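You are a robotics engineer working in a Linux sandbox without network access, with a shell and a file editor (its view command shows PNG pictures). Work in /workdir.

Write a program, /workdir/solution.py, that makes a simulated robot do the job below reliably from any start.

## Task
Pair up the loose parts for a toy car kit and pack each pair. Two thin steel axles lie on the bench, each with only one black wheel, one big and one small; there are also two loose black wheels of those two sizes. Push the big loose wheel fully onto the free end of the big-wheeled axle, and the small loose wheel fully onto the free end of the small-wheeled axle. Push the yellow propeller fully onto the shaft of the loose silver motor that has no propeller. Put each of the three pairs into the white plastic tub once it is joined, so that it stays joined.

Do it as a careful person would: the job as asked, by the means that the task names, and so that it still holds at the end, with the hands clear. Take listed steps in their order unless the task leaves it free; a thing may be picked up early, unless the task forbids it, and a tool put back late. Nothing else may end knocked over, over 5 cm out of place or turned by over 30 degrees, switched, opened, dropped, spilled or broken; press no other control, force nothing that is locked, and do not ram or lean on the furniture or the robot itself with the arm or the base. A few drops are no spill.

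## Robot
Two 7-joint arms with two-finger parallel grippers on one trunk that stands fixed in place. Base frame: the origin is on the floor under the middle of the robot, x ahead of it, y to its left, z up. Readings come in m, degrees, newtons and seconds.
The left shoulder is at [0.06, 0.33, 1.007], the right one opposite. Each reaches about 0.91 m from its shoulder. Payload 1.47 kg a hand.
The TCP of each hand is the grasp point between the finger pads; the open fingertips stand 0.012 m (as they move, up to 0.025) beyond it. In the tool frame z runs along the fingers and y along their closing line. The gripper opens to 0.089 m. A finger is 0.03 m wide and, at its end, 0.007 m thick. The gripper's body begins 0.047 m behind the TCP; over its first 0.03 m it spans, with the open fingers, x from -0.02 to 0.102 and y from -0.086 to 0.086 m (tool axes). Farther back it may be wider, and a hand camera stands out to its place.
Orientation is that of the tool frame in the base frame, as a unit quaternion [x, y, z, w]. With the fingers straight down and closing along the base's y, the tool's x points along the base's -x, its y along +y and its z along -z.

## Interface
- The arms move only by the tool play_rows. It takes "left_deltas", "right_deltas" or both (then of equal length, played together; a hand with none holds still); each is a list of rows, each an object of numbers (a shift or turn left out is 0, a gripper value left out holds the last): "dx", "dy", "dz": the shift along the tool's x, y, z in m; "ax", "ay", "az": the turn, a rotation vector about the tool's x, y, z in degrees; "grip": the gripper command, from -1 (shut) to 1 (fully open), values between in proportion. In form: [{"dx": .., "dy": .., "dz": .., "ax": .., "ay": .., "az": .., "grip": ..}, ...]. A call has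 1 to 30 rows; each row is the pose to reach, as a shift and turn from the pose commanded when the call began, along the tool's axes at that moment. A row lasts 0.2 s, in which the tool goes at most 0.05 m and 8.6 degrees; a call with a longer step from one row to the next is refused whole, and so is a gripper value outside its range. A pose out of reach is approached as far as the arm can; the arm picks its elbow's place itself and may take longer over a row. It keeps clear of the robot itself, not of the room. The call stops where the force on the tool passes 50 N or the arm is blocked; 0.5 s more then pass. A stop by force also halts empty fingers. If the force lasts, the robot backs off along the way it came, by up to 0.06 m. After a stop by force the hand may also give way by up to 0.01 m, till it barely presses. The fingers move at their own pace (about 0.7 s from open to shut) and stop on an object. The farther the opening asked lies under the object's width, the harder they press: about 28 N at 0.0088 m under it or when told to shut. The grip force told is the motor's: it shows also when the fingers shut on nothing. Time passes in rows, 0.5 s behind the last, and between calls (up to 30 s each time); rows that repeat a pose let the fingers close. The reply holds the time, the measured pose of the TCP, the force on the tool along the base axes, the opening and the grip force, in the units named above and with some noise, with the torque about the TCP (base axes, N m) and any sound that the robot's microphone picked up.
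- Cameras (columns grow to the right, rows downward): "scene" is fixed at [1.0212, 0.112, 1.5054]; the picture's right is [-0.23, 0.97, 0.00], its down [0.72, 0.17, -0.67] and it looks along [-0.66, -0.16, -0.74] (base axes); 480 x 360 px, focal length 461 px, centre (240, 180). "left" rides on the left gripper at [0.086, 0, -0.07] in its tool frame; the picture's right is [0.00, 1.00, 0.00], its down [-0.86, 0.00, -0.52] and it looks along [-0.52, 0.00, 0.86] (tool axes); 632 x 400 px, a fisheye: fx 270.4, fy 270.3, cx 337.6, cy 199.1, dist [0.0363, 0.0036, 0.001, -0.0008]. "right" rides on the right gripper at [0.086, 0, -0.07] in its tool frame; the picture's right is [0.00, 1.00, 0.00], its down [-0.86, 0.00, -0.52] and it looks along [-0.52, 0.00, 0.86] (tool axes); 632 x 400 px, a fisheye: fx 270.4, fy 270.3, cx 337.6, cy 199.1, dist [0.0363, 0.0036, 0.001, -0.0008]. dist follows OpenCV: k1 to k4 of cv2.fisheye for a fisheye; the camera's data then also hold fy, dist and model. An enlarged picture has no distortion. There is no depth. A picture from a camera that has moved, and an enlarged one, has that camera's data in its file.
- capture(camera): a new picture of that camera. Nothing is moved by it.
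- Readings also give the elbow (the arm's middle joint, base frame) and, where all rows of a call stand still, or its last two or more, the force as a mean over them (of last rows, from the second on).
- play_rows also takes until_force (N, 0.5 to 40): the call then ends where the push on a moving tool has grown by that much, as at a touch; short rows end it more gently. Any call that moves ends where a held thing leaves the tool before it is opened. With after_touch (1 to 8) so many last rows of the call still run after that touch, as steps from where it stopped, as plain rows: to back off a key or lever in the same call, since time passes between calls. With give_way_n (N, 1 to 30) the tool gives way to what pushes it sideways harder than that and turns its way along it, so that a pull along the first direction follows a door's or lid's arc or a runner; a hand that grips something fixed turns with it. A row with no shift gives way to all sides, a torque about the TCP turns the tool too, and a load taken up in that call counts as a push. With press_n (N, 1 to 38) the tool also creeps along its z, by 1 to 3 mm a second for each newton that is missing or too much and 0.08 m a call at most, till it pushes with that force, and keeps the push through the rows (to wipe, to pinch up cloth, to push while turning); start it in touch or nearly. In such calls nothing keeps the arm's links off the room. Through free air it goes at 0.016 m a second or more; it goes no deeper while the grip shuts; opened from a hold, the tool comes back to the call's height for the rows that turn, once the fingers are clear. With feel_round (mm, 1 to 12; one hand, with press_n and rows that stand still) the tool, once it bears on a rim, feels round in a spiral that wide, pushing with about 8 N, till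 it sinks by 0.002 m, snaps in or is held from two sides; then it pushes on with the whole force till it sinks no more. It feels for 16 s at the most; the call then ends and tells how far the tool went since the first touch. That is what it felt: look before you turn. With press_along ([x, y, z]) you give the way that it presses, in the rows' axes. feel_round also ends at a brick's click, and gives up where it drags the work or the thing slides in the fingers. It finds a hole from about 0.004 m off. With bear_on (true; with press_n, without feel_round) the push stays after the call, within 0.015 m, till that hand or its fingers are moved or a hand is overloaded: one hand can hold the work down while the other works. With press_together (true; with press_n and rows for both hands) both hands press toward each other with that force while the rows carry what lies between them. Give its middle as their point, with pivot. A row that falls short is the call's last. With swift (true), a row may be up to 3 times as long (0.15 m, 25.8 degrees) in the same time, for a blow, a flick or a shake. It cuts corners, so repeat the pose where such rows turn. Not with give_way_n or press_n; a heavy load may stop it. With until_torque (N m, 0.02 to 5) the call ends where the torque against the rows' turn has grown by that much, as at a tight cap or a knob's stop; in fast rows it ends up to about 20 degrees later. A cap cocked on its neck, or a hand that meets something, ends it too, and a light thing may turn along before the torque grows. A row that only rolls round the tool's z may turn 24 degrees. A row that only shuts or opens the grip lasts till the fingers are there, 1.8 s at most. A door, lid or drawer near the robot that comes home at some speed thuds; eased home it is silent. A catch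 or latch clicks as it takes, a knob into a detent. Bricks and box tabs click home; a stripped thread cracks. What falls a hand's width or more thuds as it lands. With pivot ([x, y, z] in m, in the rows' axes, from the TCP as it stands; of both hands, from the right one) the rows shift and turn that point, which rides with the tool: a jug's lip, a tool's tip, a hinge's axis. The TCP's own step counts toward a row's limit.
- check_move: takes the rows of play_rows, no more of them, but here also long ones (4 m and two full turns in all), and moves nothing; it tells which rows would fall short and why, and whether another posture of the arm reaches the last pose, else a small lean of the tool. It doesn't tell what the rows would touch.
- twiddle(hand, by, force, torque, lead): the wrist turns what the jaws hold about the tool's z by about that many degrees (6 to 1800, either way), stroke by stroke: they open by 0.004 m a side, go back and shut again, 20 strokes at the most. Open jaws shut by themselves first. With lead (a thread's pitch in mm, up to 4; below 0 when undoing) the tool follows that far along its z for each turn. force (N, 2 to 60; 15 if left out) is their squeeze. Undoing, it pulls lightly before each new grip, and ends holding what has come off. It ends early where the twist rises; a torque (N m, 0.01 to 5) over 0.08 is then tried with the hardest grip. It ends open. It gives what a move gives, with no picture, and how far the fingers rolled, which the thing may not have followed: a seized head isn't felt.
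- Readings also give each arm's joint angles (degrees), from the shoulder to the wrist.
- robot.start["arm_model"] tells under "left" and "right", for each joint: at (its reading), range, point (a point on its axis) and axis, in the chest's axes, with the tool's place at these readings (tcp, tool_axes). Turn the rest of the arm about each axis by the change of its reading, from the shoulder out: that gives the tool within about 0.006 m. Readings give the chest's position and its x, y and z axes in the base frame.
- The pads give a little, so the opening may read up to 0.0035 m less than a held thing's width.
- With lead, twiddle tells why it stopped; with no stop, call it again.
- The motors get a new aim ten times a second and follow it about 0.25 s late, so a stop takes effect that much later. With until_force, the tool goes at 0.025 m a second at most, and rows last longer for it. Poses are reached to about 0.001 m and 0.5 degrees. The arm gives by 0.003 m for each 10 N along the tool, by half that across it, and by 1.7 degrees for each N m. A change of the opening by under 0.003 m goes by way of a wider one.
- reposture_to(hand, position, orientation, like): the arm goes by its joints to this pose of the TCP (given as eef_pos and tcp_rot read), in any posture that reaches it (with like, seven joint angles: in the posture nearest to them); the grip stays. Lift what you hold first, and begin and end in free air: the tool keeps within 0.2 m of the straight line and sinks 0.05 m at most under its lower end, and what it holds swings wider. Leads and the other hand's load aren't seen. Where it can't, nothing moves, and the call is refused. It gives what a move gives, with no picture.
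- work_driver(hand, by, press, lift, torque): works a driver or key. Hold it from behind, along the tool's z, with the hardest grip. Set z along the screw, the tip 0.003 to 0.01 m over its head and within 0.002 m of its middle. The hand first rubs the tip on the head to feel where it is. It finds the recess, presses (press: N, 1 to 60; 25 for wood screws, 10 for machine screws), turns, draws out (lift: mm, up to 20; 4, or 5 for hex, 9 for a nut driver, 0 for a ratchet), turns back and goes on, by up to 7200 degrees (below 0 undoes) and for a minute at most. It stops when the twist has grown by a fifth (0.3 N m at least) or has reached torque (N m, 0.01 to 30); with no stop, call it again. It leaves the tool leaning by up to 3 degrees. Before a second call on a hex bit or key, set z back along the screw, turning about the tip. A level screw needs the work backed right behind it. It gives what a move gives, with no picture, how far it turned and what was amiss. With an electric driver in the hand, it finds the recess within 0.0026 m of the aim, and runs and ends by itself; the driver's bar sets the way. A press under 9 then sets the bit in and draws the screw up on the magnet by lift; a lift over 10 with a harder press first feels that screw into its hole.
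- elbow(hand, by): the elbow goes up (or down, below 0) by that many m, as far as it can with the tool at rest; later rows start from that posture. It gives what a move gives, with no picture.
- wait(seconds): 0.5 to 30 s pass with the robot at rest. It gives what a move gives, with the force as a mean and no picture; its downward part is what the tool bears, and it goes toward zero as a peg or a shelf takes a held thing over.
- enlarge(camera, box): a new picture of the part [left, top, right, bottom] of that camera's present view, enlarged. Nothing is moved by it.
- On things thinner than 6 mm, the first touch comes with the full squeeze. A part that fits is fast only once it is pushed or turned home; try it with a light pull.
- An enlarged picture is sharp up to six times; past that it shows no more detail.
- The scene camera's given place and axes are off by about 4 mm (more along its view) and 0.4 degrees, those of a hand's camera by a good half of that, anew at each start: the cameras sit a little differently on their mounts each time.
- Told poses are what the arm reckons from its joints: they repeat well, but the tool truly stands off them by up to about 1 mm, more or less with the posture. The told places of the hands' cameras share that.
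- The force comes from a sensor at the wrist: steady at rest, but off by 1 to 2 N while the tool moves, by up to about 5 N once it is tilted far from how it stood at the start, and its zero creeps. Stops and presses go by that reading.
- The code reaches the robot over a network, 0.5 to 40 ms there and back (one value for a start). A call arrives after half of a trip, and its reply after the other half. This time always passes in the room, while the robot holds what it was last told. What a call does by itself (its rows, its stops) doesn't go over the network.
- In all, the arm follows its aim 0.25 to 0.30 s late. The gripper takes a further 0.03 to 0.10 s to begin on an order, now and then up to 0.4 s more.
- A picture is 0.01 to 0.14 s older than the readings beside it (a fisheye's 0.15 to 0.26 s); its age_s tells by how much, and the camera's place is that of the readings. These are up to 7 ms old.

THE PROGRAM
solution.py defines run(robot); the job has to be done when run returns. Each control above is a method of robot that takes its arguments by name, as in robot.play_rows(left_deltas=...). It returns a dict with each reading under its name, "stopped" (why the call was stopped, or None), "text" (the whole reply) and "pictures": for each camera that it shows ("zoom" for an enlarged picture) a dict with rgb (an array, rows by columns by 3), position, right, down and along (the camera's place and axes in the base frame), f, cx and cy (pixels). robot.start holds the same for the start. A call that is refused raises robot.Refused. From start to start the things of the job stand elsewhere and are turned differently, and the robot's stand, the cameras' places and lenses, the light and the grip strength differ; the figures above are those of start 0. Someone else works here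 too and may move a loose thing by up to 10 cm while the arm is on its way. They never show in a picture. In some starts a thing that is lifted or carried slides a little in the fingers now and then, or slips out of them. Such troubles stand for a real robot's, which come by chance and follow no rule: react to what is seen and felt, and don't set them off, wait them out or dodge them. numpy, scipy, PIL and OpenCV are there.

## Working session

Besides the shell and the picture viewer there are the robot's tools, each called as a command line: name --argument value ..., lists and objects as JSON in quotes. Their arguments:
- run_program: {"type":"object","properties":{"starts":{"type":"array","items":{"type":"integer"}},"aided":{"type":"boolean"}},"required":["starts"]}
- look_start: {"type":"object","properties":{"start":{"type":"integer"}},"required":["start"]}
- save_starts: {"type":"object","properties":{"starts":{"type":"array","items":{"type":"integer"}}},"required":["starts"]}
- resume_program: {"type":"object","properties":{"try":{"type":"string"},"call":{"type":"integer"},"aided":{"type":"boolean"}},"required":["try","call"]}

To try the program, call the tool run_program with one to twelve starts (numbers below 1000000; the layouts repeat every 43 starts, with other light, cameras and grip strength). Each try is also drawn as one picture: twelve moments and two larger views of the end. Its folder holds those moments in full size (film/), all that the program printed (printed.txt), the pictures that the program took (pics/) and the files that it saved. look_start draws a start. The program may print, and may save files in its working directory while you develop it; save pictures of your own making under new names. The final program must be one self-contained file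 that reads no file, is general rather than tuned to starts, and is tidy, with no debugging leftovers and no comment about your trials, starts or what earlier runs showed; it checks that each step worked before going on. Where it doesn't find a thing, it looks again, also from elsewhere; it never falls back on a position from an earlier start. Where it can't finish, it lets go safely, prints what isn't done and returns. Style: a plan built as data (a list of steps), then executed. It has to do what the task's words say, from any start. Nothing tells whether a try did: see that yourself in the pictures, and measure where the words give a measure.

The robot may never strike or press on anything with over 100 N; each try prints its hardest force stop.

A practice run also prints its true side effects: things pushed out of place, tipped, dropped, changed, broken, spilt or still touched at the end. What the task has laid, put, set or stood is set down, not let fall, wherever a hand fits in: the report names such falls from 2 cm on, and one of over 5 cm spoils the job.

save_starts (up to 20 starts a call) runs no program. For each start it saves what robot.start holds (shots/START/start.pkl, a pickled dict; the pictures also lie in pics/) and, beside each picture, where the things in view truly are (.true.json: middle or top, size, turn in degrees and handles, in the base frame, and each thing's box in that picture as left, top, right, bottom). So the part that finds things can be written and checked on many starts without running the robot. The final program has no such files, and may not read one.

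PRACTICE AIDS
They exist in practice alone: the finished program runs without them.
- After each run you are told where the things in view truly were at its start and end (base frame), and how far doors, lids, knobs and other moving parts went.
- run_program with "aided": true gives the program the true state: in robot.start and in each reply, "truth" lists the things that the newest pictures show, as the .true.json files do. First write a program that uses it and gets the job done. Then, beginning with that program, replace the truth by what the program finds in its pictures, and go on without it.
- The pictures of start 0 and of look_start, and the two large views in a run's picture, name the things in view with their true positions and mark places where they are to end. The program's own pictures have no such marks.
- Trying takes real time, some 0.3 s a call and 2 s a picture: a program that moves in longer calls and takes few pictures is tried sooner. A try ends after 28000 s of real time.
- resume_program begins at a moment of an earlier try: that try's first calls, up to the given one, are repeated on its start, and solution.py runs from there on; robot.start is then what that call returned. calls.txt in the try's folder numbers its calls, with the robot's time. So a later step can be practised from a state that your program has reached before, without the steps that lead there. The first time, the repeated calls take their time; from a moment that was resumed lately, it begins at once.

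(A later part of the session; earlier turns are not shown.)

```bash
cd /workdir && wc -l src/*.py && cat src/a_geometry.py src/b_models.py
```

```text
   88 src/a_geometry.py
  167 src/b_models.py
  180 src/c1_fit.py
  133 src/c2_find.py
  153 src/d_motion.py
   45 src/e_eyes.py
  102 src/f_bench.py
  203 src/g_hands.py
   93 src/h2_pack.py
  163 src/h_join.py
  121 src/i_job.py
   66 src/z_debug.py
 1514 total
import functools
import itertools
from dataclasses import dataclass

import cv2
import numpy as np
from scipy.spatial import ConvexHull
from scipy.spatial.transform import Rotation

# ------------------------------------------------------------------ geometry
# Lengths are in millimetres and angles in degrees; a pose is a 4 x 4 matrix.

X, Y, Z = np.eye(3)
HANDS = ("left", "right")
OTHER = {"left": "right", "right": "left"}
SIDE = {"left": 1, "right": -1}


def unit(v):
    v = np.asarray(v, float)
    return v / np.maximum(np.linalg.norm(v, axis=-1, keepdims=True), 1e-12)


def shift(v):
    pose = np.eye(4)
    pose[:3, 3] = v
    return pose


def turn(rotation_vector):
    pose = np.eye(4)
    pose[:3, :3] = cv2.Rodrigues(np.radians(np.asarray(rotation_vector, float)))[0]
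    return pose


def turned(pose, rotation_vector, about=None):
    """The pose turned about a point (its own origin if none), in outer axes."""
    about = pose[:3, 3] if about is None else about
    return shift(about) @ turn(rotation_vector) @ shift(-about) @ pose


def frame(origin, z_axis, x_hint):
    pose = shift(origin)
    z_axis = unit(z_axis)
    y_axis = unit(np.cross(z_axis, x_hint))
    pose[:3, :3] = np.c_[np.cross(y_axis, z_axis), y_axis, z_axis]
    return pose


def inverse(pose):
    return np.linalg.inv(pose)


def apply(pose, points):
    return np.asarray(points, float) @ pose[:3, :3].T + pose[:3, 3]


def rotation_of(pose):
    return Rotation.from_matrix(pose[:3, :3]).as_rotvec(degrees=True)


def angle_between(a, b):
    return float(np.degrees(np.arccos(np.clip(unit(a) @ unit(b), -1, 1))))


def roll_of(pose):
    """The part of the pose's turn that is about its z."""
    return np.degrees(np.arctan2(pose[1, 0] - pose[0, 1], pose[0, 0] + pose[1, 1]))


def near(a, b, length, angle):
    step = inverse(a) @ b
    return np.linalg.norm(step[:3, 3]) < length and np.linalg.norm(rotation_of(step)) < angle


def level(yaw):
    return np.array([np.cos(np.radians(yaw)), np.sin(np.radians(yaw)), 0.0])


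def at_height(pose, height):
    return shift((height - pose[2, 3]) * Z) @ pose


def finger_reach(opening):
    """How far the fingertips stand beyond the TCP; they swing on links."""
    return np.sqrt(55.0 ** 2 - (opening / 2 - 9.0) ** 2) - 29.5


# -------------------------------------------------------------------- shapes
# A part's z runs along its axis, toward the end that mates.


class Solid:
    """A convex body; `weight` is how much its outline counts in a fit."""

    def __init__(self, points, weight=1.0):
        hull = ConvexHull(points)
        self.points = np.asarray(points, float)[hull.vertices]
        self.planes = np.unique(hull.equations.round(4), axis=0)
        self.weight = weight

    def placed(self, pose):
        return Solid(apply(pose, self.points), self.weight)

    def hides(self, eye, points, margin):
        """Which of the points lie behind or within this body, seen from the eye."""
        at_eye = self.planes[:, :3] @ eye + self.planes[:, 3] - margin
        rate = (points - eye) @ self.planes[:, :3].T + 1e-9
        crossing = -at_eye / rate
        enter = np.where(rate < 0, crossing, 0).max(axis=1)
        leave = np.where(rate > 0, crossing, 1).min(axis=1)
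        return enter < np.minimum(leave, 1)


def circle(radius, z, count=40):
    a = np.linspace(0, 2 * np.pi, count, endpoint=False)
    return np.c_[radius * np.cos(a), radius * np.sin(a), np.full(count, float(z))]


def lathe(*profile, weight=1.0):
    return Solid(np.vstack([circle(radius, z) for radius, z in profile]), weight)


def rounded_rectangle(half_x, half_y, radius, z):
    points = apply(turn(4.5 * Z), circle(radius, z))
    return points + np.sign(points) * [half_x - radius, half_y - radius, 0]


@dataclass(frozen=True, eq=False)
class Shape:
    name: str
    kind: str
    colour: str
    solids: tuple
    creases: tuple = ()   # closed edges that show besides the outline
    rests: tuple = ()     # ways to lie: z's angle from up, roll about z, yaw after which it repeats
    radius: float = 0.0   # of the round body
    mouth: float = 0.0    # z of the shaft's tip or of the hole's entrance

    @property
    def points(self):
        return np.vstack([solid.points for solid in self.solids])

    @property
    def middle(self):
        return (self.points[:, 2].min() + self.points[:, 2].max()) / 2 * Z

    def set_on(self, pose, height):
        """The pose raised or lowered till the shape rests at that height."""
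        return shift((height - apply(pose, self.points)[:, 2].min()) * Z) @ pose


HOLE_DEPTH = 5.5
TYRE_WIDTH = 10.0
AXLE_TIP = 64.0


def tyre(radius):
    side = ((radius - 2.8, 5.0), (radius - 0.9, 4.5), (radius, 3.4))
    return lathe(*side, *((r, -z) for r, z in side))


def rims(radius):
    return circle(0.64 * radius, 4.9), circle(0.64 * radius, -4.9)


def wheel(size, radius):
    rests = ((180, 0, 1), (90, 0, 180))
    return Shape(f"{size} loose wheel", "wheel", "black", (tyre(radius),), rims(radius), rests, radius, 5.0)


def axle(size, radius):
    rod = lathe((1, 5), (1, AXLE_TIP), weight=2.0)
    tip_down = 90 + np.degrees(np.arctan2(radius - 1, AXLE_TIP - 4))
    rests = ((90, 0, 360), (tip_down, 0, 360))
    return Shape(f"{size}-wheeled axle", "axle", "black", (tyre(radius), rod), rims(radius), rests, radius, AXLE_TIP)


def motor():
    can = lathe((12.9, -19), (13.7, -18.2), (13.7, 18.2), (12.9, 19))
    bearings = lathe((4.8, -21.2), (4.8, 21.2))
    rod = lathe((1, 21.2), (1, 33.2), weight=3.0)
    creases = (circle(13.4, 18.9), circle(13.4, -18.9))
    return Shape("motor", "motor", "silver", (can, bearings, rod), creases, ((90, 0, 360),), 13.7, 33.2)


def propeller():
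    radius, half_width, rise = np.array([
        (4.5, 5.2, 3.7), (7, 7.1, 3.7), (10, 8.9, 3.7), (13, 10.3, 3.8), (16, 11.2, 3.8),
        (19, 11.7, 3.7), (22, 11.6, 3.6), (25, 11.0, 3.3), (28, 9.7, 2.8), (30, 8.4, 2.4),
        (32, 6.6, 1.8), (33.8, 4.2, 1.1), (34.2, 0, 0)]).T
    blade = Solid(np.vstack([np.c_[radius, side * half_width, side * rise + face]
                             for side in (1, -1) for face in (-0.4, 0.2)]))
    hub = lathe((5.3, 5), (5.0, -1.5), (4.5, -3.6), (2.5, -4.8), weight=0.5)
    blades = [blade.placed(turn(120 * k * Z)) for k in range(3)]
    return Shape("propeller", "propeller", "yellow", (*blades, hub), (), ((180, 0, 120),), 34.2, 5.0)


@dataclass(frozen=True, eq=False)
class Pair:
    shaft: Shape
    hub: Shape            # the part with the hole
    seat: np.ndarray      # its pose in the shaft part's frame when it is home
    whole: Shape


def pair(name, shaft, hub, kind, rests):
    seat = shift((shaft.mouth + hub.mouth - HOLE_DEPTH) * Z) @ turn(180 * X)
    solids = shaft.solids + tuple(solid.placed(seat) for solid in hub.solids)
    creases = shaft.creases + tuple(apply(seat, crease) for crease in hub.creases)
    return Pair(shaft, hub, seat, Shape(name, kind, shaft.colour, solids, creases, rests, shaft.radius))


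def fingers(opening):
    """The two fingers and, without an outline, their links and the palm, in the tool's frame."""
    tip = finger_reach(opening)
    solids = [Solid(list(itertools.product((-29, 29), (-50, 50), (-47, -65))), 0)]
    for side in (1, -1):
        for inner, outer, half_width, start, end, weight in (
                (0, 2.5, 14.5, 2, 42, 1), (2.5, 7.4, 14.7, -0.4, 42, 1),
                (7, 11.5, 7.6, 10.5, 42, 1), (0, 25, 15, 37, 60, 0)):
            face = rounded_rectangle(half_width, (end - start) / 2, 4, 0)
            z = face[:, 1] + tip - (start + end) / 2
            solids.append(Solid(np.vstack([np.c_[face[:, 0], np.full(len(z), side * (opening / 2 + y)), z]
                                           for y in (inner, outer)]), weight))
    return Shape("fingers", "fingers", "black", tuple(solids))


@functools.lru_cache(maxsize=None)
def hand_points(opening):
    """Points spread over the hand and its camera, in the tool's frame."""
    tip, half = finger_reach(opening), opening / 2
    tiers = ((-15, 15, half, half + 7.5, tip), (-12, 12, half, half + 10, tip - 5), (-8, 8, half, half + 12, tip - 10),
             (-15, 15, half, half + 19, tip - 44), (-15, 15, half, half + 30, tip - 55),
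             (-14, 2, half, 51 + 0.3 * opening, -35), (-14, 2, half, 52 + 0.45 * opening, -41),
             (-28, 28, 0, 50, -47), (35, 103, 0, 13, -56), (-70, 112, 0, 18, -80),
             (-36, 36, 0, 50, -110), (-42, 42, 0, 50, -160), (-50, 50, 0, 50, -220))
    return np.array([(x, side * y, z) for back, front, inner, outer, z in tiers for side in (1, -1)
                     for x in np.linspace(back, front, int((front - back) / 8) + 2)
                     for y in np.linspace(inner, outer, int((outer - inner) / 8) + 2)])


TUB_HEIGHT = 70.0
TUB_RIM = (rounded_rectangle(63, 48, 16, TUB_HEIGHT), rounded_rectangle(58, 43, 11, TUB_HEIGHT)[::-1])
TUB_FLOOR = rounded_rectangle(55, 40, 11, 2.5)
TUB = Shape("tub", "tub", "white",
            (Solid(np.vstack([TUB_RIM[0], rounded_rectangle(60, 45, 13, 0)]), 0.0),), TUB_RIM)
PAIRS = (
    pair("big wheel pair", axle("big", 18.0), wheel("big", 18.0), "wheels", ((90, 0, 180),)),
    pair("small wheel pair", axle("small", 14.1), wheel("small", 14.1), "wheels", ((90, 0, 180),)),
    pair("motor with propeller", motor(), propeller(), "motor", ((79, 180, 360),)),
)
PARTS = tuple(shape for p in PAIRS for shape in (p.shaft, p.hub, p.whole))
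```

```bash
cd /workdir && cat src/c1_fit.py src/c2_find.py
```

```text
# ------------------------------------------------- fitting shapes to pictures


def blur(image, sigma):
    return cv2.GaussianBlur(image, (0, 0), sigma)


def sample(image, pixels):
    return cv2.remap(image, (pixels - 0.5).astype(np.float32), None, cv2.INTER_LINEAR,
                     borderMode=cv2.BORDER_REPLICATE)


class View:
    """A picture with its camera."""

    def __init__(self, rgb, pose, focal, centre, fisheye=None):
        self.rgb, self.pose, self.fisheye = rgb, pose, fisheye
        self.focal, self.centre = np.array(focal, float), np.array(centre, float)
        self.size = np.array(rgb.shape[1::-1])
        self.eye = pose[:3, 3]
        self.tones = blur(np.log(rgb.astype(np.float32) + 20), 0.9)

    @classmethod
    def of(cls, picture, correction):
        pose = frame(1000 * np.array(picture["position"]), picture["along"], picture["right"])
        return cls(picture["rgb"], correction @ pose, (picture["f"], picture.get("fy", picture["f"])),
                   (picture["cx"], picture["cy"]),
                   picture["dist"] if picture.get("model") == "fisheye" else None)

    def project(self, points):
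        p = (np.asarray(points, float) - self.eye) @ self.pose[:3, :3]
        if self.fisheye is None:
            return self.centre + self.focal * p[..., :2] / np.maximum(p[..., 2:], 1)
        angle = np.arctan2(np.linalg.norm(p[..., :2], axis=-1), p[..., 2])
        bent = angle * np.polyval([*self.fisheye[::-1], 1], angle ** 2)
        return self.centre + self.focal * unit(p[..., :2]) * bent[..., None]

    def shows(self, points):
        pixels = self.project(points)
        ahead = unit(points - self.eye) @ self.pose[:3, 2] > 0.5
        return ahead & ((pixels > 4) & (pixels < self.size - 4)).all(axis=-1)

    def scale(self, point):
        """Pixels to the millimetre at that place."""
        return self.focal[0] / np.linalg.norm(point - self.eye)


def outline(shape, pose, view, blockers=()):
    """Points on the shape's visible edges, with their normals in the picture and weights."""
    loops = [(crease, 1.0) for crease in shape.creases]
    for solid in shape.solids:
        if solid.weight:
            pixels = view.project(apply(pose, solid.points)).astype(np.float32)
            loops.append((solid.points[cv2.convexHull(pixels, returnPoints=False).ravel()], solid.weight))
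    rows = []
    for loop, weight in loops:
        loop = np.vstack([loop, loop[:1]])
        sides = np.diff(view.project(apply(pose, loop)), axis=0)
        run = np.r_[0, np.cumsum(np.linalg.norm(sides, axis=1))]
        at = np.arange(0.5, run[-1], max(4.0, run[-1] / 400))
        along = unit(sides)[np.searchsorted(run, at) - 1]
        points = np.stack([np.interp(at, run, column) for column in loop.T], axis=1)
        rows.append(np.c_[points, along[:, 1], -along[:, 0], np.full(len(at), weight)])
    rows = np.vstack(rows)
    points = apply(pose, rows[:, :3])
    seen = view.shows(points)
    for body, place, margin in [(shape, pose, -0.15), *((b, p, 1.0) for b, p in blockers)]:
        eye, local = apply(inverse(place), view.eye), apply(inverse(place), points)
        for solid in body.solids:
            seen[seen] = ~solid.hides(eye, local[seen], margin)
    return points[seen], rows[seen, 3:5], rows[seen, 5]


def edge_strength(shape, view, pixels, normals, reach):
    """How edge-like the picture is, 0 to 1, at each pixel step along each normal."""
    steps = np.arange(-reach - 1, reach + 2)[None, :, None]
    tangents = normals[:, None, ::-1] * [1, -1]
    tones = np.mean([sample(view.tones, pixels[:, None] + steps * normals[:, None] + aside * tangents)
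                     for aside in (-3, -1, 1, 3)], axis=0)
    change = tones[:, 2:] - tones[:, :-2]
    if shape.colour == "yellow":
        contrast = np.maximum(change[..., 2] - change[..., 1], 0)
    elif shape.colour == "white":
        contrast = 2 * np.maximum(change.mean(axis=2), 0)
    else:
        grey = change.mean(axis=2)
        contrast = np.hypot(grey, 2 * (change[..., 0] - grey))
    return contrast / (contrast + 0.1)


def nearest_edges(strength, reach):
    """For each profile: the offset of the best edge near its middle, and its strength."""
    steps = np.arange(-reach + 1, reach)
    before, here, after = strength[:, :-2], strength[:, 1:-1], strength[:, 2:]
    peaks = np.where((here >= before) & (here > after), here, 0)
    best = np.arange(len(here)), np.argmax(peaks * np.exp(-(steps / reach) ** 2), axis=1)
    between = (after - before)[best] / np.maximum(2 * (2 * here - before - after)[best], 1e-6)
    return steps[best[1]] + np.clip(between, -0.5, 0.5), peaks[best]


def best_shift(shape, pose, view, span, blockers=()):
    """The shift across the view, of up to `span`, that lays the outline on most edges."""
    points, normals, weights = outline(shape, pose, view, blockers)
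    if len(points) < 10:
        return np.zeros(3)
    scale = view.scale(pose[:3, 3])
    reach = int(span * scale) + 1
    strength = edge_strength(shape, view, view.project(points), normals, reach) ** 2
    strength = cv2.dilate(strength, np.ones((1, 3)))
    grid = np.array([g for g in itertools.product(np.arange(-reach, reach + 1, 1.5), repeat=2)
                     if np.hypot(*g) <= reach])
    columns = np.rint(grid @ normals.T).astype(int) + reach
    score = strength[np.arange(len(points)), columns] @ weights * (1 - 0.1 * np.hypot(*grid.T) / reach)
    return view.pose[:3, :2] @ grid[np.argmax(score)] / scale


def find_hole(shape, pose, view):
    """Where a dark dot in a lighter ring shows near the shape's hole, on the plane of its face; None if nowhere."""
    steps = np.arange(-8, 8.01, 0.1)
    plane = np.stack(np.meshgrid(steps, steps, shape.mouth), axis=-1)[:, :, 0]
    tones = sample(view.tones, view.project(apply(pose, plane)))[..., :2].mean(axis=2)
    x, y = plane[55:-55, 55:-55, 0], plane[55:-55, 55:-55, 1]
    radius = np.hypot(x, y)
    arcs = [(abs(radius - 1.75) < 0.4) & (x * a + y * b > 0.7 * radius) for a, b, _ in circle(1, 0, 6)]
    dot, *ring = (cv2.filter2D(tones, -1, mask / mask.sum()) for mask in (radius < 1.05, *arcs))
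    contrast = ((np.min(ring, axis=0) + np.mean(ring, axis=0)) / 2 - dot)[25:-25, 25:-25]
    _, best, _, (column, row) = cv2.minMaxLoc(contrast)
    find_hole.debug = best
    return apply(pose, plane[row + 25, column + 25]) if best > 0.04 else None


def fit(shape, pose, views, expected, axes, spread, blockers=(), slack=None, starts=None,
        reaches=(2.5, 2.5, 1.6, 1.2, 0.8, 0.6, 0.6)):
    """Refine a pose on the pictures' edges; returns it and, per view, how well it lies on them.

    `spread` tells how far the pose may stray from `expected`, along and about `axes`.
    `slack` gives each view a 3 x 3 matrix: the ways in which its camera may be misplaced.
    """
    count = len(views)
    slack = slack or [0.3 * np.eye(3)] * count
    offsets = np.zeros((count, 3)) if starts is None else np.array(starts, float)
    stiffness = np.kron(np.eye(2), axes[:3, :3].T) / np.array(spread, float)[:, None]
    support = np.zeros(count)
    for reach_mm in reaches:
        origin = pose[:3, 3]
        prior = np.zeros((6 + 3 * count,) * 2)
        prior[:6, :6] = stiffness
        rows, misses, trust = [np.zeros((0, len(prior)))], [[]], [[]]
        for k, view in enumerate(views):
            own = slice(6 + 3 * k, 9 + 3 * k)
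            prior[own, own] = np.linalg.inv(slack[k])
            moved = shift(offsets[k])
            points, normals, weights = outline(shape, moved @ pose, view, blockers)
            support[k] = 0
            if len(points) < 10:
                continue
            pixels, scale = view.project(points), view.scale(origin)
            reach = max(3, int(reach_mm * scale + 1))
            miss, strength = nearest_edges(edge_strength(shape, view, pixels, normals, reach), reach)
            slope = np.stack([((view.project(points + 0.01 * e) - pixels) * normals).sum(axis=1)
                              for e in (X, Y, Z)], axis=1) / (0.01 * scale)
            row = np.zeros((len(points), len(prior)))
            row[:, :3] = row[:, own] = slope
            row[:, 3:6] = np.radians(np.cross(points - offsets[k] - origin, slope))
            clear = np.clip((strength - 0.2) / 0.3, 0, 1)
            rows.append(row)
            misses.append(miss / scale)
            trust.append(weights * clear)
            support[k] = np.average(clear * np.exp(-(miss / max(2.0, 0.6 * scale)) ** 2), weights=weights)
        rows, misses, trust = np.vstack(rows), np.concatenate(misses), np.concatenate(trust)
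        strayed = np.r_[origin - expected[:3, 3], rotation_of(pose @ inverse(expected)), offsets.ravel()]
        step = np.zeros(len(prior))
        for tolerance in reach_mm * np.array([1.0, 0.5, 0.3, 0.3]):
            weighted = rows.T * (10 * trust / (1 + ((misses - rows @ step) / tolerance) ** 2))
            step = np.linalg.solve(weighted @ rows + prior.T @ prior, weighted @ misses - prior.T @ prior @ strayed)
        pose = shift(step[:3]) @ turned(pose, step[3:6])
        offsets += step[6:].reshape(-1, 3)
    return pose, support


# ------------------------------------------------ finding things on the bench

CELL = 1.5
GRID = np.stack(np.meshgrid(np.arange(250, 1000, CELL), np.arange(-650, 650, CELL), 0.0, indexing="ij"), -1)[:, :, 0]


def bench_height(first, second):
    """The height at which two views of the bench's grain agree best."""
    ground = GRID[::3, ::3]

    def agreement(height):
        seen = first.shows(ground + height * Z) & second.shows(ground + height * Z)
        a, b = (sample(view.tones[..., 1], view.project(ground + height * Z)) for view in (first, second))
        a, b = (np.tanh(20 * (tone - blur(tone, 3)))[seen] for tone in (a, b))
        return a @ b / np.sqrt((a @ a) * (b @ b) + 1e4)

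    coarse = max(np.arange(600, first.eye[2] - 200, 5), key=agreement)
    return float(max(coarse + np.arange(-4, 5), key=agreement))


def paint(outlines, corner, size):
    """A map of `size` cells from `corner` on, with the convex outlines filled in."""
    fine = np.zeros(3 * np.array(size), np.uint8)
    for points in outlines:
        corners = 16 * (3 * (points - corner)[:, 1::-1] / CELL + 1)
        cv2.fillConvexPoly(fine, cv2.convexHull(corners.astype(np.int32)), 255, shift=4)
    return cv2.resize(fine, (size[1], size[0]), interpolation=cv2.INTER_AREA).astype(np.float32) / 255


def disc(diameter):
    cells = int(diameter / CELL) | 1
    return cv2.getStructuringElement(cv2.MORPH_ELLIPSE, (cells, cells))


class TopView:
    """A picture laid flat on the bench, where things stand out by their hue from the wood."""

    def __init__(self, view, height, blockers):
        self.view, self.height, self.blockers = view, height, blockers
        self.tones, self.seen = self.layer(height)
        hue = -np.diff(self.tones, axis=2)
        shown = hue[self.seen]
        wood = np.median(shown[shown[:, 0] >= np.percentile(shown[:, 0], 65)], axis=0)
        bare = (self.seen & (np.linalg.norm(hue - wood, axis=2) < 0.18)).astype(np.float32)
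        nearby = blur(self.tones * bare[..., None], 12) / np.maximum(blur(bare, 12), 1e-3)[..., None]
        self.tones -= nearby
        self.unlike = np.linalg.norm(np.diff(self.tones, axis=2), axis=2)
        self.unlike[blur(bare, 12) < 0.05] = 0.3
        self.unlike[~self.seen] = 0
        self.covered = cv2.morphologyEx((self.unlike > 0.13).astype(np.uint8), cv2.MORPH_OPEN, disc(8))

    def layer(self, height):
        """The tones on a level plane, and where it is seen well."""
        points = GRID + height * Z
        seen = self.view.shows(points) & (unit(self.view.eye - points)[..., 2] > 0.65)
        for body, pose in self.blockers:
            seen &= ~self.hidden_by(body, pose, height)
        return sample(self.view.tones, self.view.project(points)), seen

    def shadows(self, shape, pose, height):
        rays = [apply(pose, solid.points) - self.view.eye for solid in shape.solids]
        return [self.view.eye + ray * (height - self.view.eye[2]) / np.minimum(ray[:, 2:], -1) for ray in rays]

    def hidden_by(self, shape, pose, height):
        shadow = paint(self.shadows(shape, pose, height), GRID[0, 0], GRID.shape[:2])
        return cv2.dilate(shadow, disc(14)) > 0

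    def rim(self):
        """Where a bright ring of the tub's size shows best: how clearly, and the tub's pose there."""
        tones, seen = self.layer(self.height + TUB_HEIGHT)
        ridges = np.clip(tones[..., 2] - blur(tones[..., 2], 4), -0.1, 0.15) * seen
        matches = []
        for yaw in range(0, 180, 4):
            outer, inner = (paint([apply(turn(yaw * Z), rim)], -55 * CELL * (X + Y), (111, 111)) for rim in TUB_RIM)
            ring = blur(outer - inner, 1)
            _, score, _, (column, row) = cv2.minMaxLoc(cv2.filter2D(ridges, -1, ring / ring.sum()))
            matches.append((score, shift(GRID[row, column] + self.height * Z) @ turn(yaw * Z)))
        return max(matches, key=lambda match: match[0])

    def blobs(self):
        """Patches of about a part's size that are wholly in view, as (middle, cells)."""
        count, labels, stats, centres = cv2.connectedComponentsWithStats(self.covered)
        cut_off = np.unique(labels[cv2.erode(self.seen.astype(np.uint8), disc(6)) == 0])
        return [(GRID[0, 0] + [*CELL * centres[k, ::-1], self.height], labels == k) for k in range(1, count)
                if k not in cut_off and 150 < stats[k, cv2.CC_STAT_AREA] * CELL ** 2 < 6000]

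    def match(self, shape, spot, cover):
        """The shape's best way to lie near the spot: the area it explains, how cleanly, and its pose."""
        best, play = (0, 0, None), 16
        ray = spot - self.view.eye
        for tilt, roll, period in shape.rests:
            for yaw in np.arange(0, period, 3):
                pose = shape.set_on(turn(yaw * Z) @ turn(tilt * Y) @ turn(roll * Z), self.height)
                pose[:3, 3] = self.view.eye + ray * (pose[2, 3] - self.view.eye[2]) / ray[2]
                outlines = self.shadows(shape, pose, self.height)
                cells = ((np.vstack(outlines) - GRID[0, 0])[:, :2] / CELL).astype(int)
                low, high = cells.min(axis=0) - 5, cells.max(axis=0) + 7
                if (low < play).any() or (high + play > cover.shape).any():
                    continue
                model = blur(paint(outlines, GRID[tuple(low)], high - low), 0.7)
                window = cover[low[0] - play:high[0] + play, low[1] - play:high[1] + play]
                _, overlap, _, (column, row) = cv2.minMaxLoc(cv2.matchTemplate(window, model, cv2.TM_CCORR))
                area = (model ** 2).sum()
                explained = 2.5 * overlap - area
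                if explained > best[0]:
                    misfit = window[row:row + model.shape[0], column:column + model.shape[1]] - model
                    misfit = (misfit[cv2.dilate(model, disc(14)) > 0.2] ** 2).sum()
                    moved = shift(CELL * np.array([row - play, column - play, 0]))
                    best = (explained, 1 - misfit / area, moved @ pose)
        return best

    def recognise(self, point, shapes):
        """Which of the shapes lies near that point, with its pose; empty if none does."""
        blobs = [blob for blob in self.blobs() if np.linalg.norm(blob[0] - point) < 45]
        if not blobs:
            return {}
        spot, cells = min(blobs, key=lambda blob: np.linalg.norm(blob[0] - point))
        _, green, blue = self.tones[cells].T
        share = {"yellow": np.mean(green - blue > 0.35), "black": np.mean(green < -0.1),
                 "silver": np.mean((green - blue < 0.1) & (blue > 0))}
        cover = np.clip(1.15 * self.unlike / np.percentile(self.unlike[cells], 25) - 0.15, 0, 1)
        cover = blur(cover.astype(np.float32), 0.7)
        matches = [(*self.match(shape, spot, cover), shape) for shape in shapes if share[shape.colour] > 0.15]
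        self.debug = matches, share, None
        matches = [match for match in matches if match[1] > 0.7]
        if not matches:
            return {}
        _, _, guess, shape = max(matches, key=lambda match: match[0])
        pose, support = fit(shape, guess, [self.view], guess, np.eye(4), (3, 3, 1, 2, 2, 4), self.blockers)
        self.debug = matches, share, support
        return {shape: pose} if support[0] > 0.45 else {}
```

```bash
cd /workdir && cat src/d_motion.py src/e_eyes.py src/f_bench.py
```

```text
# -------------------------------------------------------------------- motion


class Trouble(Exception):
    """A step did not work out."""


class Kinematics:
    """One arm's joints, to choose postures with the elbow up."""

    def __init__(self, model, chest):
        self.axes = unit(np.array(model["axis"]) @ chest[:3, :3].T)
        self.points = apply(chest, 1000 * np.array(model["point"]))
        self.zero = np.array(model["at"], float)
        self.low, self.high = np.array(model["range"], float).T
        tool = shift(1000 * np.array(model["tcp"]))
        tool[:3, :3] = np.array(model["tool_axes"]).T
        self.tool = chest @ tool
        self.roll_sense = np.sign(self.axes[6] @ self.tool[:3, 2])

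    def forward(self, joints):
        """The tool's pose and its Jacobian."""
        pose, axes, points = np.eye(4), [], []
        for axis, point, change in zip(self.axes, self.points, joints - self.zero):
            axes.append(pose[:3, :3] @ axis)
            points.append(apply(pose, point))
            pose = pose @ turned(np.eye(4), axis * change, point)
        pose = pose @ self.tool
        linear = np.radians(np.cross(axes, pose[:3, 3] - np.array(points)))
        return pose, np.c_[linear, axes].T

    def solve(self, goal):
        """Joint angles for the pose, clear of limits and full stretch, or None."""
        low, high = self.low + 6, self.high - 6
        low[3], low[5], low[6], high[6] = 30, -60, -720, 720
        weight = np.array([1, 1, 1, 4, 4, 4.0])
        free = [0, 1, 3, 4, 5, 6]
        for swivel in (0, 25, -25):
            joints = np.array([25, 20, swivel, 90, 0, 65, 0.0])
            joints[6] = self.roll_sense * roll_of(inverse(self.forward(joints)[0]) @ goal)
            for _ in range(25):
                pose, jacobian = self.forward(joints)
                error = weight * np.r_[goal[:3, 3] - pose[:3, 3], rotation_of(goal @ inverse(pose))]
                if np.linalg.norm(error) < 0.5:
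                    break
                j = jacobian[:, free] * weight[:, None]
                step = np.linalg.solve(j.T @ j + 0.05 * np.eye(6), j.T @ error)
                joints[free] += step * min(1, 25 / np.abs(step).max())
                joints = np.clip(joints, low, high)
            else:
                return None
            joints[6] = (joints[6] + 180) % 360 - 180
            if self.low[6] + 8 < joints[6] < self.high[6] - 8:
                return joints
        return None


class Arms:
    """The robot's controls in terms of poses."""

    def __init__(self, robot):
        self.robot = robot
        self.state = robot.start
        self.sounds = []
        chest = shift(1000 * np.array(self.state["chest position"]))
        chest[:3, :3] = np.array(self.state["chest axes"]).T
        self.kinematics = {h: Kinematics(robot.start["arm_model"][h], chest) for h in HANDS}

    def pose(self, hand):
        pose = shift(1000 * np.array(self.state[hand + "_eef_pos"]))
        pose[:3, :3] = Rotation.from_quat(self.state[hand + "_tcp_rot"]).as_matrix()
        return pose

    def opening(self, hand):
        return 1000 * self.state[hand + "_width"]

    def force(self, hand):
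        return np.array(self.state.get(hand + "_mean force", self.state[hand + "_force"]))

    def reaches(self, hand, *poses):
        return all(self.kinematics[hand].solve(pose) is not None for pose in poses)

    def call(self, control, **arguments):
        """Run one control; returns why it was stopped, or None."""
        try:
            self.state = getattr(self.robot, control)(**arguments)
        except self.robot.Refused as refusal:
            raise Trouble(f"a move was refused: {refusal}") from None
        if self.state.get("heard"):
            self.sounds.append(str(self.state["heard"]))
        return self.state["stopped"]

    def path(self, hand, goal, pace, far=False):
        """Poses a row apart on the straight way; a far one rolls the way round that the wrist can."""
        start = self.pose(hand)
        step = inverse(start) @ goal
        roll = roll_of(step)
        lean = rotation_of(step @ turn(-roll * Z))
        if far:
            wrist = self.posture(hand, goal)[6] - self.state[hand + "_joint angles"][6]
            roll += 360 * round((wrist * self.kinematics[hand].roll_sense - roll) / 360)
        count = int(max(np.linalg.norm(step[:3, 3]) / pace, np.hypot(np.linalg.norm(lean), roll) / 7.5)) + 1
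        return [start @ shift(t * step[:3, 3]) @ turn(t * lean) @ turn(t * roll * Z)
                for t in np.arange(1, count + 1) / count]

    def follow(self, hand, path, opening=None, touch=None):
        """Go through the poses; returns whether a touch of that many newtons ended the move."""
        for first in range(0, len(path), 22):
            here = inverse(self.pose(hand))
            steps = [here @ pose for pose in path[first:first + 22]]
            rows = [dict(zip(("dx", "dy", "dz", "ax", "ay", "az"),
                             np.r_[step[:3, 3] / 1000, rotation_of(step)].tolist())) for step in steps]
            if opening is not None:
                rows[0]["grip"] = self.grip_value(opening)
            guard = {"until_force": touch} if touch else {}
            stopped = self.call("play_rows", **{hand + "_deltas": rows}, **guard)
            if stopped and touch and "as was asked" in stopped:
                return True
            if stopped:
                raise Trouble(stopped)
        if not near(self.pose(hand), path[-1], 10, 4):
            raise Trouble(f"the {hand} arm fell short")
        return False

    def glide(self, hand, goal, pace=30, rest=0, opening=None, touch=None):
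        """Go straight, by `pace` a row at most, then stand for `rest` rows."""
        return self.follow(hand, self.path(hand, goal, pace) + [goal] * rest, opening, touch)

    def posture(self, hand, goal):
        joints = self.kinematics[hand].solve(goal)
        if joints is None:
            raise Trouble(f"a pose is out of the {hand} arm's reach")
        return joints

    def swing(self, hand, goal):
        """Go through free air into a posture with the elbow up: by the joints, or else straight."""
        like = self.posture(hand, goal).tolist()
        try:
            stopped = self.call("reposture_to", hand=hand, position=(goal[:3, 3] / 1000).tolist(), like=like,
                                orientation=Rotation.from_matrix(goal[:3, :3]).as_quat().tolist())
        except Trouble:
            stopped = self.follow(hand, self.path(hand, goal, 30, far=True))
        if stopped:
            raise Trouble(stopped)

    @staticmethod
    def grip_value(opening):
        return float(np.clip(opening / 44.5 - 1, -1, 1))

    def grip(self, hand, opening):
        self.call("play_rows", **{hand + "_deltas": [{"grip": self.grip_value(opening)}]})


# ------------------------------------------------------------------- cameras


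class Eyes:
    """The two hand cameras."""

    def __init__(self, arms):
        self.arms = arms
        self.mount_error = {}
        self.lens = {hand: View.of(arms.robot.capture(camera=hand)["pictures"][hand], inverse(arms.pose(hand)))
                     for hand in HANDS}

    def view(self, hand, picture):
        tool = self.arms.pose(hand)
        return View.of(picture, tool @ self.mount_error.get(hand, np.eye(4)) @ inverse(tool))

    def wide(self, hand):
        return self.view(hand, self.arms.robot.capture(camera=hand)["pictures"][hand])

    def close(self, hand, point, span):
        """An enlarged picture, `span` wide at the point."""
        lens, point = self.lens[hand], apply(inverse(self.arms.pose(hand)), point)
        half = int(min(span * lens.scale(point), *lens.size) / 2)
        middle = np.clip(lens.project(point).astype(int), half, lens.size - half)
        reply = self.arms.robot.enlarge(camera=hand, box=np.r_[middle - half, middle + half].tolist())
        return self.view(hand, reply["pictures"]["zoom"])

    def blockers(self):
        return [(fingers(self.arms.opening(hand)), self.arms.pose(hand)) for hand in HANDS]

    def calibrate(self, hand):
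        """Find how the camera sits on its mount, by where it sees the hand's own fingers."""
        shape, tool = fingers(self.arms.opening(hand)), self.arms.pose(hand)
        view = self.close(hand, apply(tool, 5 * Z), self.arms.opening(hand) + 50)
        fits = []
        for depth in (-5, 0, 5):
            guess = shift(depth * unit(tool[:3, 3] - view.eye)) @ tool
            guess = shift(best_shift(shape, guess, view, 8)) @ guess
            fits.append(fit(shape, guess, [view], tool, tool, (4, 4, 4, 0.1, 0.1, 0.1), slack=[0.01 * np.eye(3)]))
        seen, support = max(fits, key=lambda result: result[1][0])
        self.debug = view, shape, seen, support
        if support[0] > 0.5:
            self.mount_error[hand] = inverse(seen) @ tool


# --------------------------------------------------------- a map of the bench


def cells_of(points):
    cells = np.rint((points[..., :2] - GRID[0, 0, :2]) / CELL).astype(int)
    cells = np.clip(cells, 0, np.array(GRID.shape[:2]) - 1)
    return cells[..., 0], cells[..., 1]


def footprint(points):
    return paint([points], GRID[0, 0], GRID.shape[:2]) > 0.3


def stamp(relief, shape, pose):
    """Raise a map of heights to the shape's upper side."""
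    for solid in shape.solids:
        solid = solid.placed(pose)
        inside, roofs = footprint(solid.points), solid.planes[solid.planes[:, 2] > 0.2]
        tops = -(GRID[inside] @ roofs[:, :3].T + roofs[:, 3]) / roofs[:, 2]
        relief[inside] = np.maximum(relief[inside], tops.min(axis=1))


def lift_needed(relief, points):
    """How far the points have to rise to be clear of the relief."""
    return float((relief[cells_of(points)] - points[..., 2]).max())


class Bench:
    """What the cameras have shown: the bench's height, its bare wood and where things lie."""

    def __init__(self, eyes):
        self.eyes = eyes
        self.height = bench_height(*(eyes.wide(hand) for hand in HANDS))
        self.bare = np.zeros(GRID.shape[:2], bool)
        self.places = {}
        self.tub_heading = X   # its two ends look alike

    def flatten(self, view):
        return TopView(view, self.height, self.eyes.blockers())

    def note_bare(self, top):
        covered = top.covered > 0
        for shape, pose in self.places.items():
            covered &= ~top.hidden_by(shape, pose, self.height)
        self.bare[top.seen] = ~covered[top.seen]

    def examine(self, hand, point):
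        """Look closely at what lies there."""
        top = self.flatten(self.eyes.close(hand, point, 180))
        self.places.update(top.recognise(point, PARTS))
        return top

    def confirm(self, hand, shape):
        """Look again at a part that was seen before; returns its pose."""
        self.note_bare(self.examine(hand, self.places.pop(shape)[:3, 3]))
        if shape not in self.places:
            raise Trouble(f"the {shape.name} is no longer where it was")
        return self.places[shape]

    def examine_tub(self, hand, guess, blockers=()):
        """Fit the tub near the guess; returns whether it is there."""
        view = self.eyes.close(hand, apply(guess, TUB_HEIGHT * Z), 200)
        blockers = [*self.eyes.blockers(), *blockers]
        start = shift(best_shift(TUB, guess, view, 6, blockers)) @ guess
        pose, support = fit(TUB, start, [view], at_height(guess, self.height), np.eye(4),
                            (5, 5, 0.3, 0.1, 0.1, 5), blockers)
        self.debug = view, pose, support
        if support[0] > 0.42:
            self.tub_heading = pose[:3, 0] if pose[:3, 0] @ self.tub_heading > 0 else -pose[:3, 0]
            self.places[TUB] = frame(pose[:3, 3], Z, self.tub_heading)
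        return support[0] > 0.42

    def seek_tub(self, hand, top, blockers=()):
        clearness, guess = top.rim()
        return clearness > 0.045 and self.examine_tub(hand, guess, blockers)

    def scan(self, hand):
        """Take in everything that this camera shows and that is not known yet."""
        top = self.flatten(self.eyes.wide(hand))
        if TUB not in self.places:
            self.seek_tub(hand, top)
        for spot, _ in top.blobs():
            if not any(top.hidden_by(*known, self.height)[cells_of(spot)] for known in self.places.items()):
                self.examine(hand, spot)
        self.note_bare(top)

    def relief(self, margin, unknown=72, without=None):
        """Heights of what stands on the bench, widened by the margin; other things count as `unknown` high."""
        relief = (self.height + unknown * ~self.bare).astype(np.float32)
        for shape, pose in self.places.items():
            if shape is not without:
                stamp(relief, shape, pose)
        return cv2.dilate(relief, disc(2 * margin))

    def free_spots(self, point):
        """Spots of bare bench with room round them, the nearest to the point first."""
        free = (self.relief(1) < self.height + 1).astype(np.uint8)
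        room = CELL * cv2.distanceTransform(free, cv2.DIST_L2, 5)
        spots = GRID[::12, ::12][room[::12, ::12] > 65]
        return sorted(spots, key=lambda spot: np.linalg.norm((spot - point)[:2]))
```

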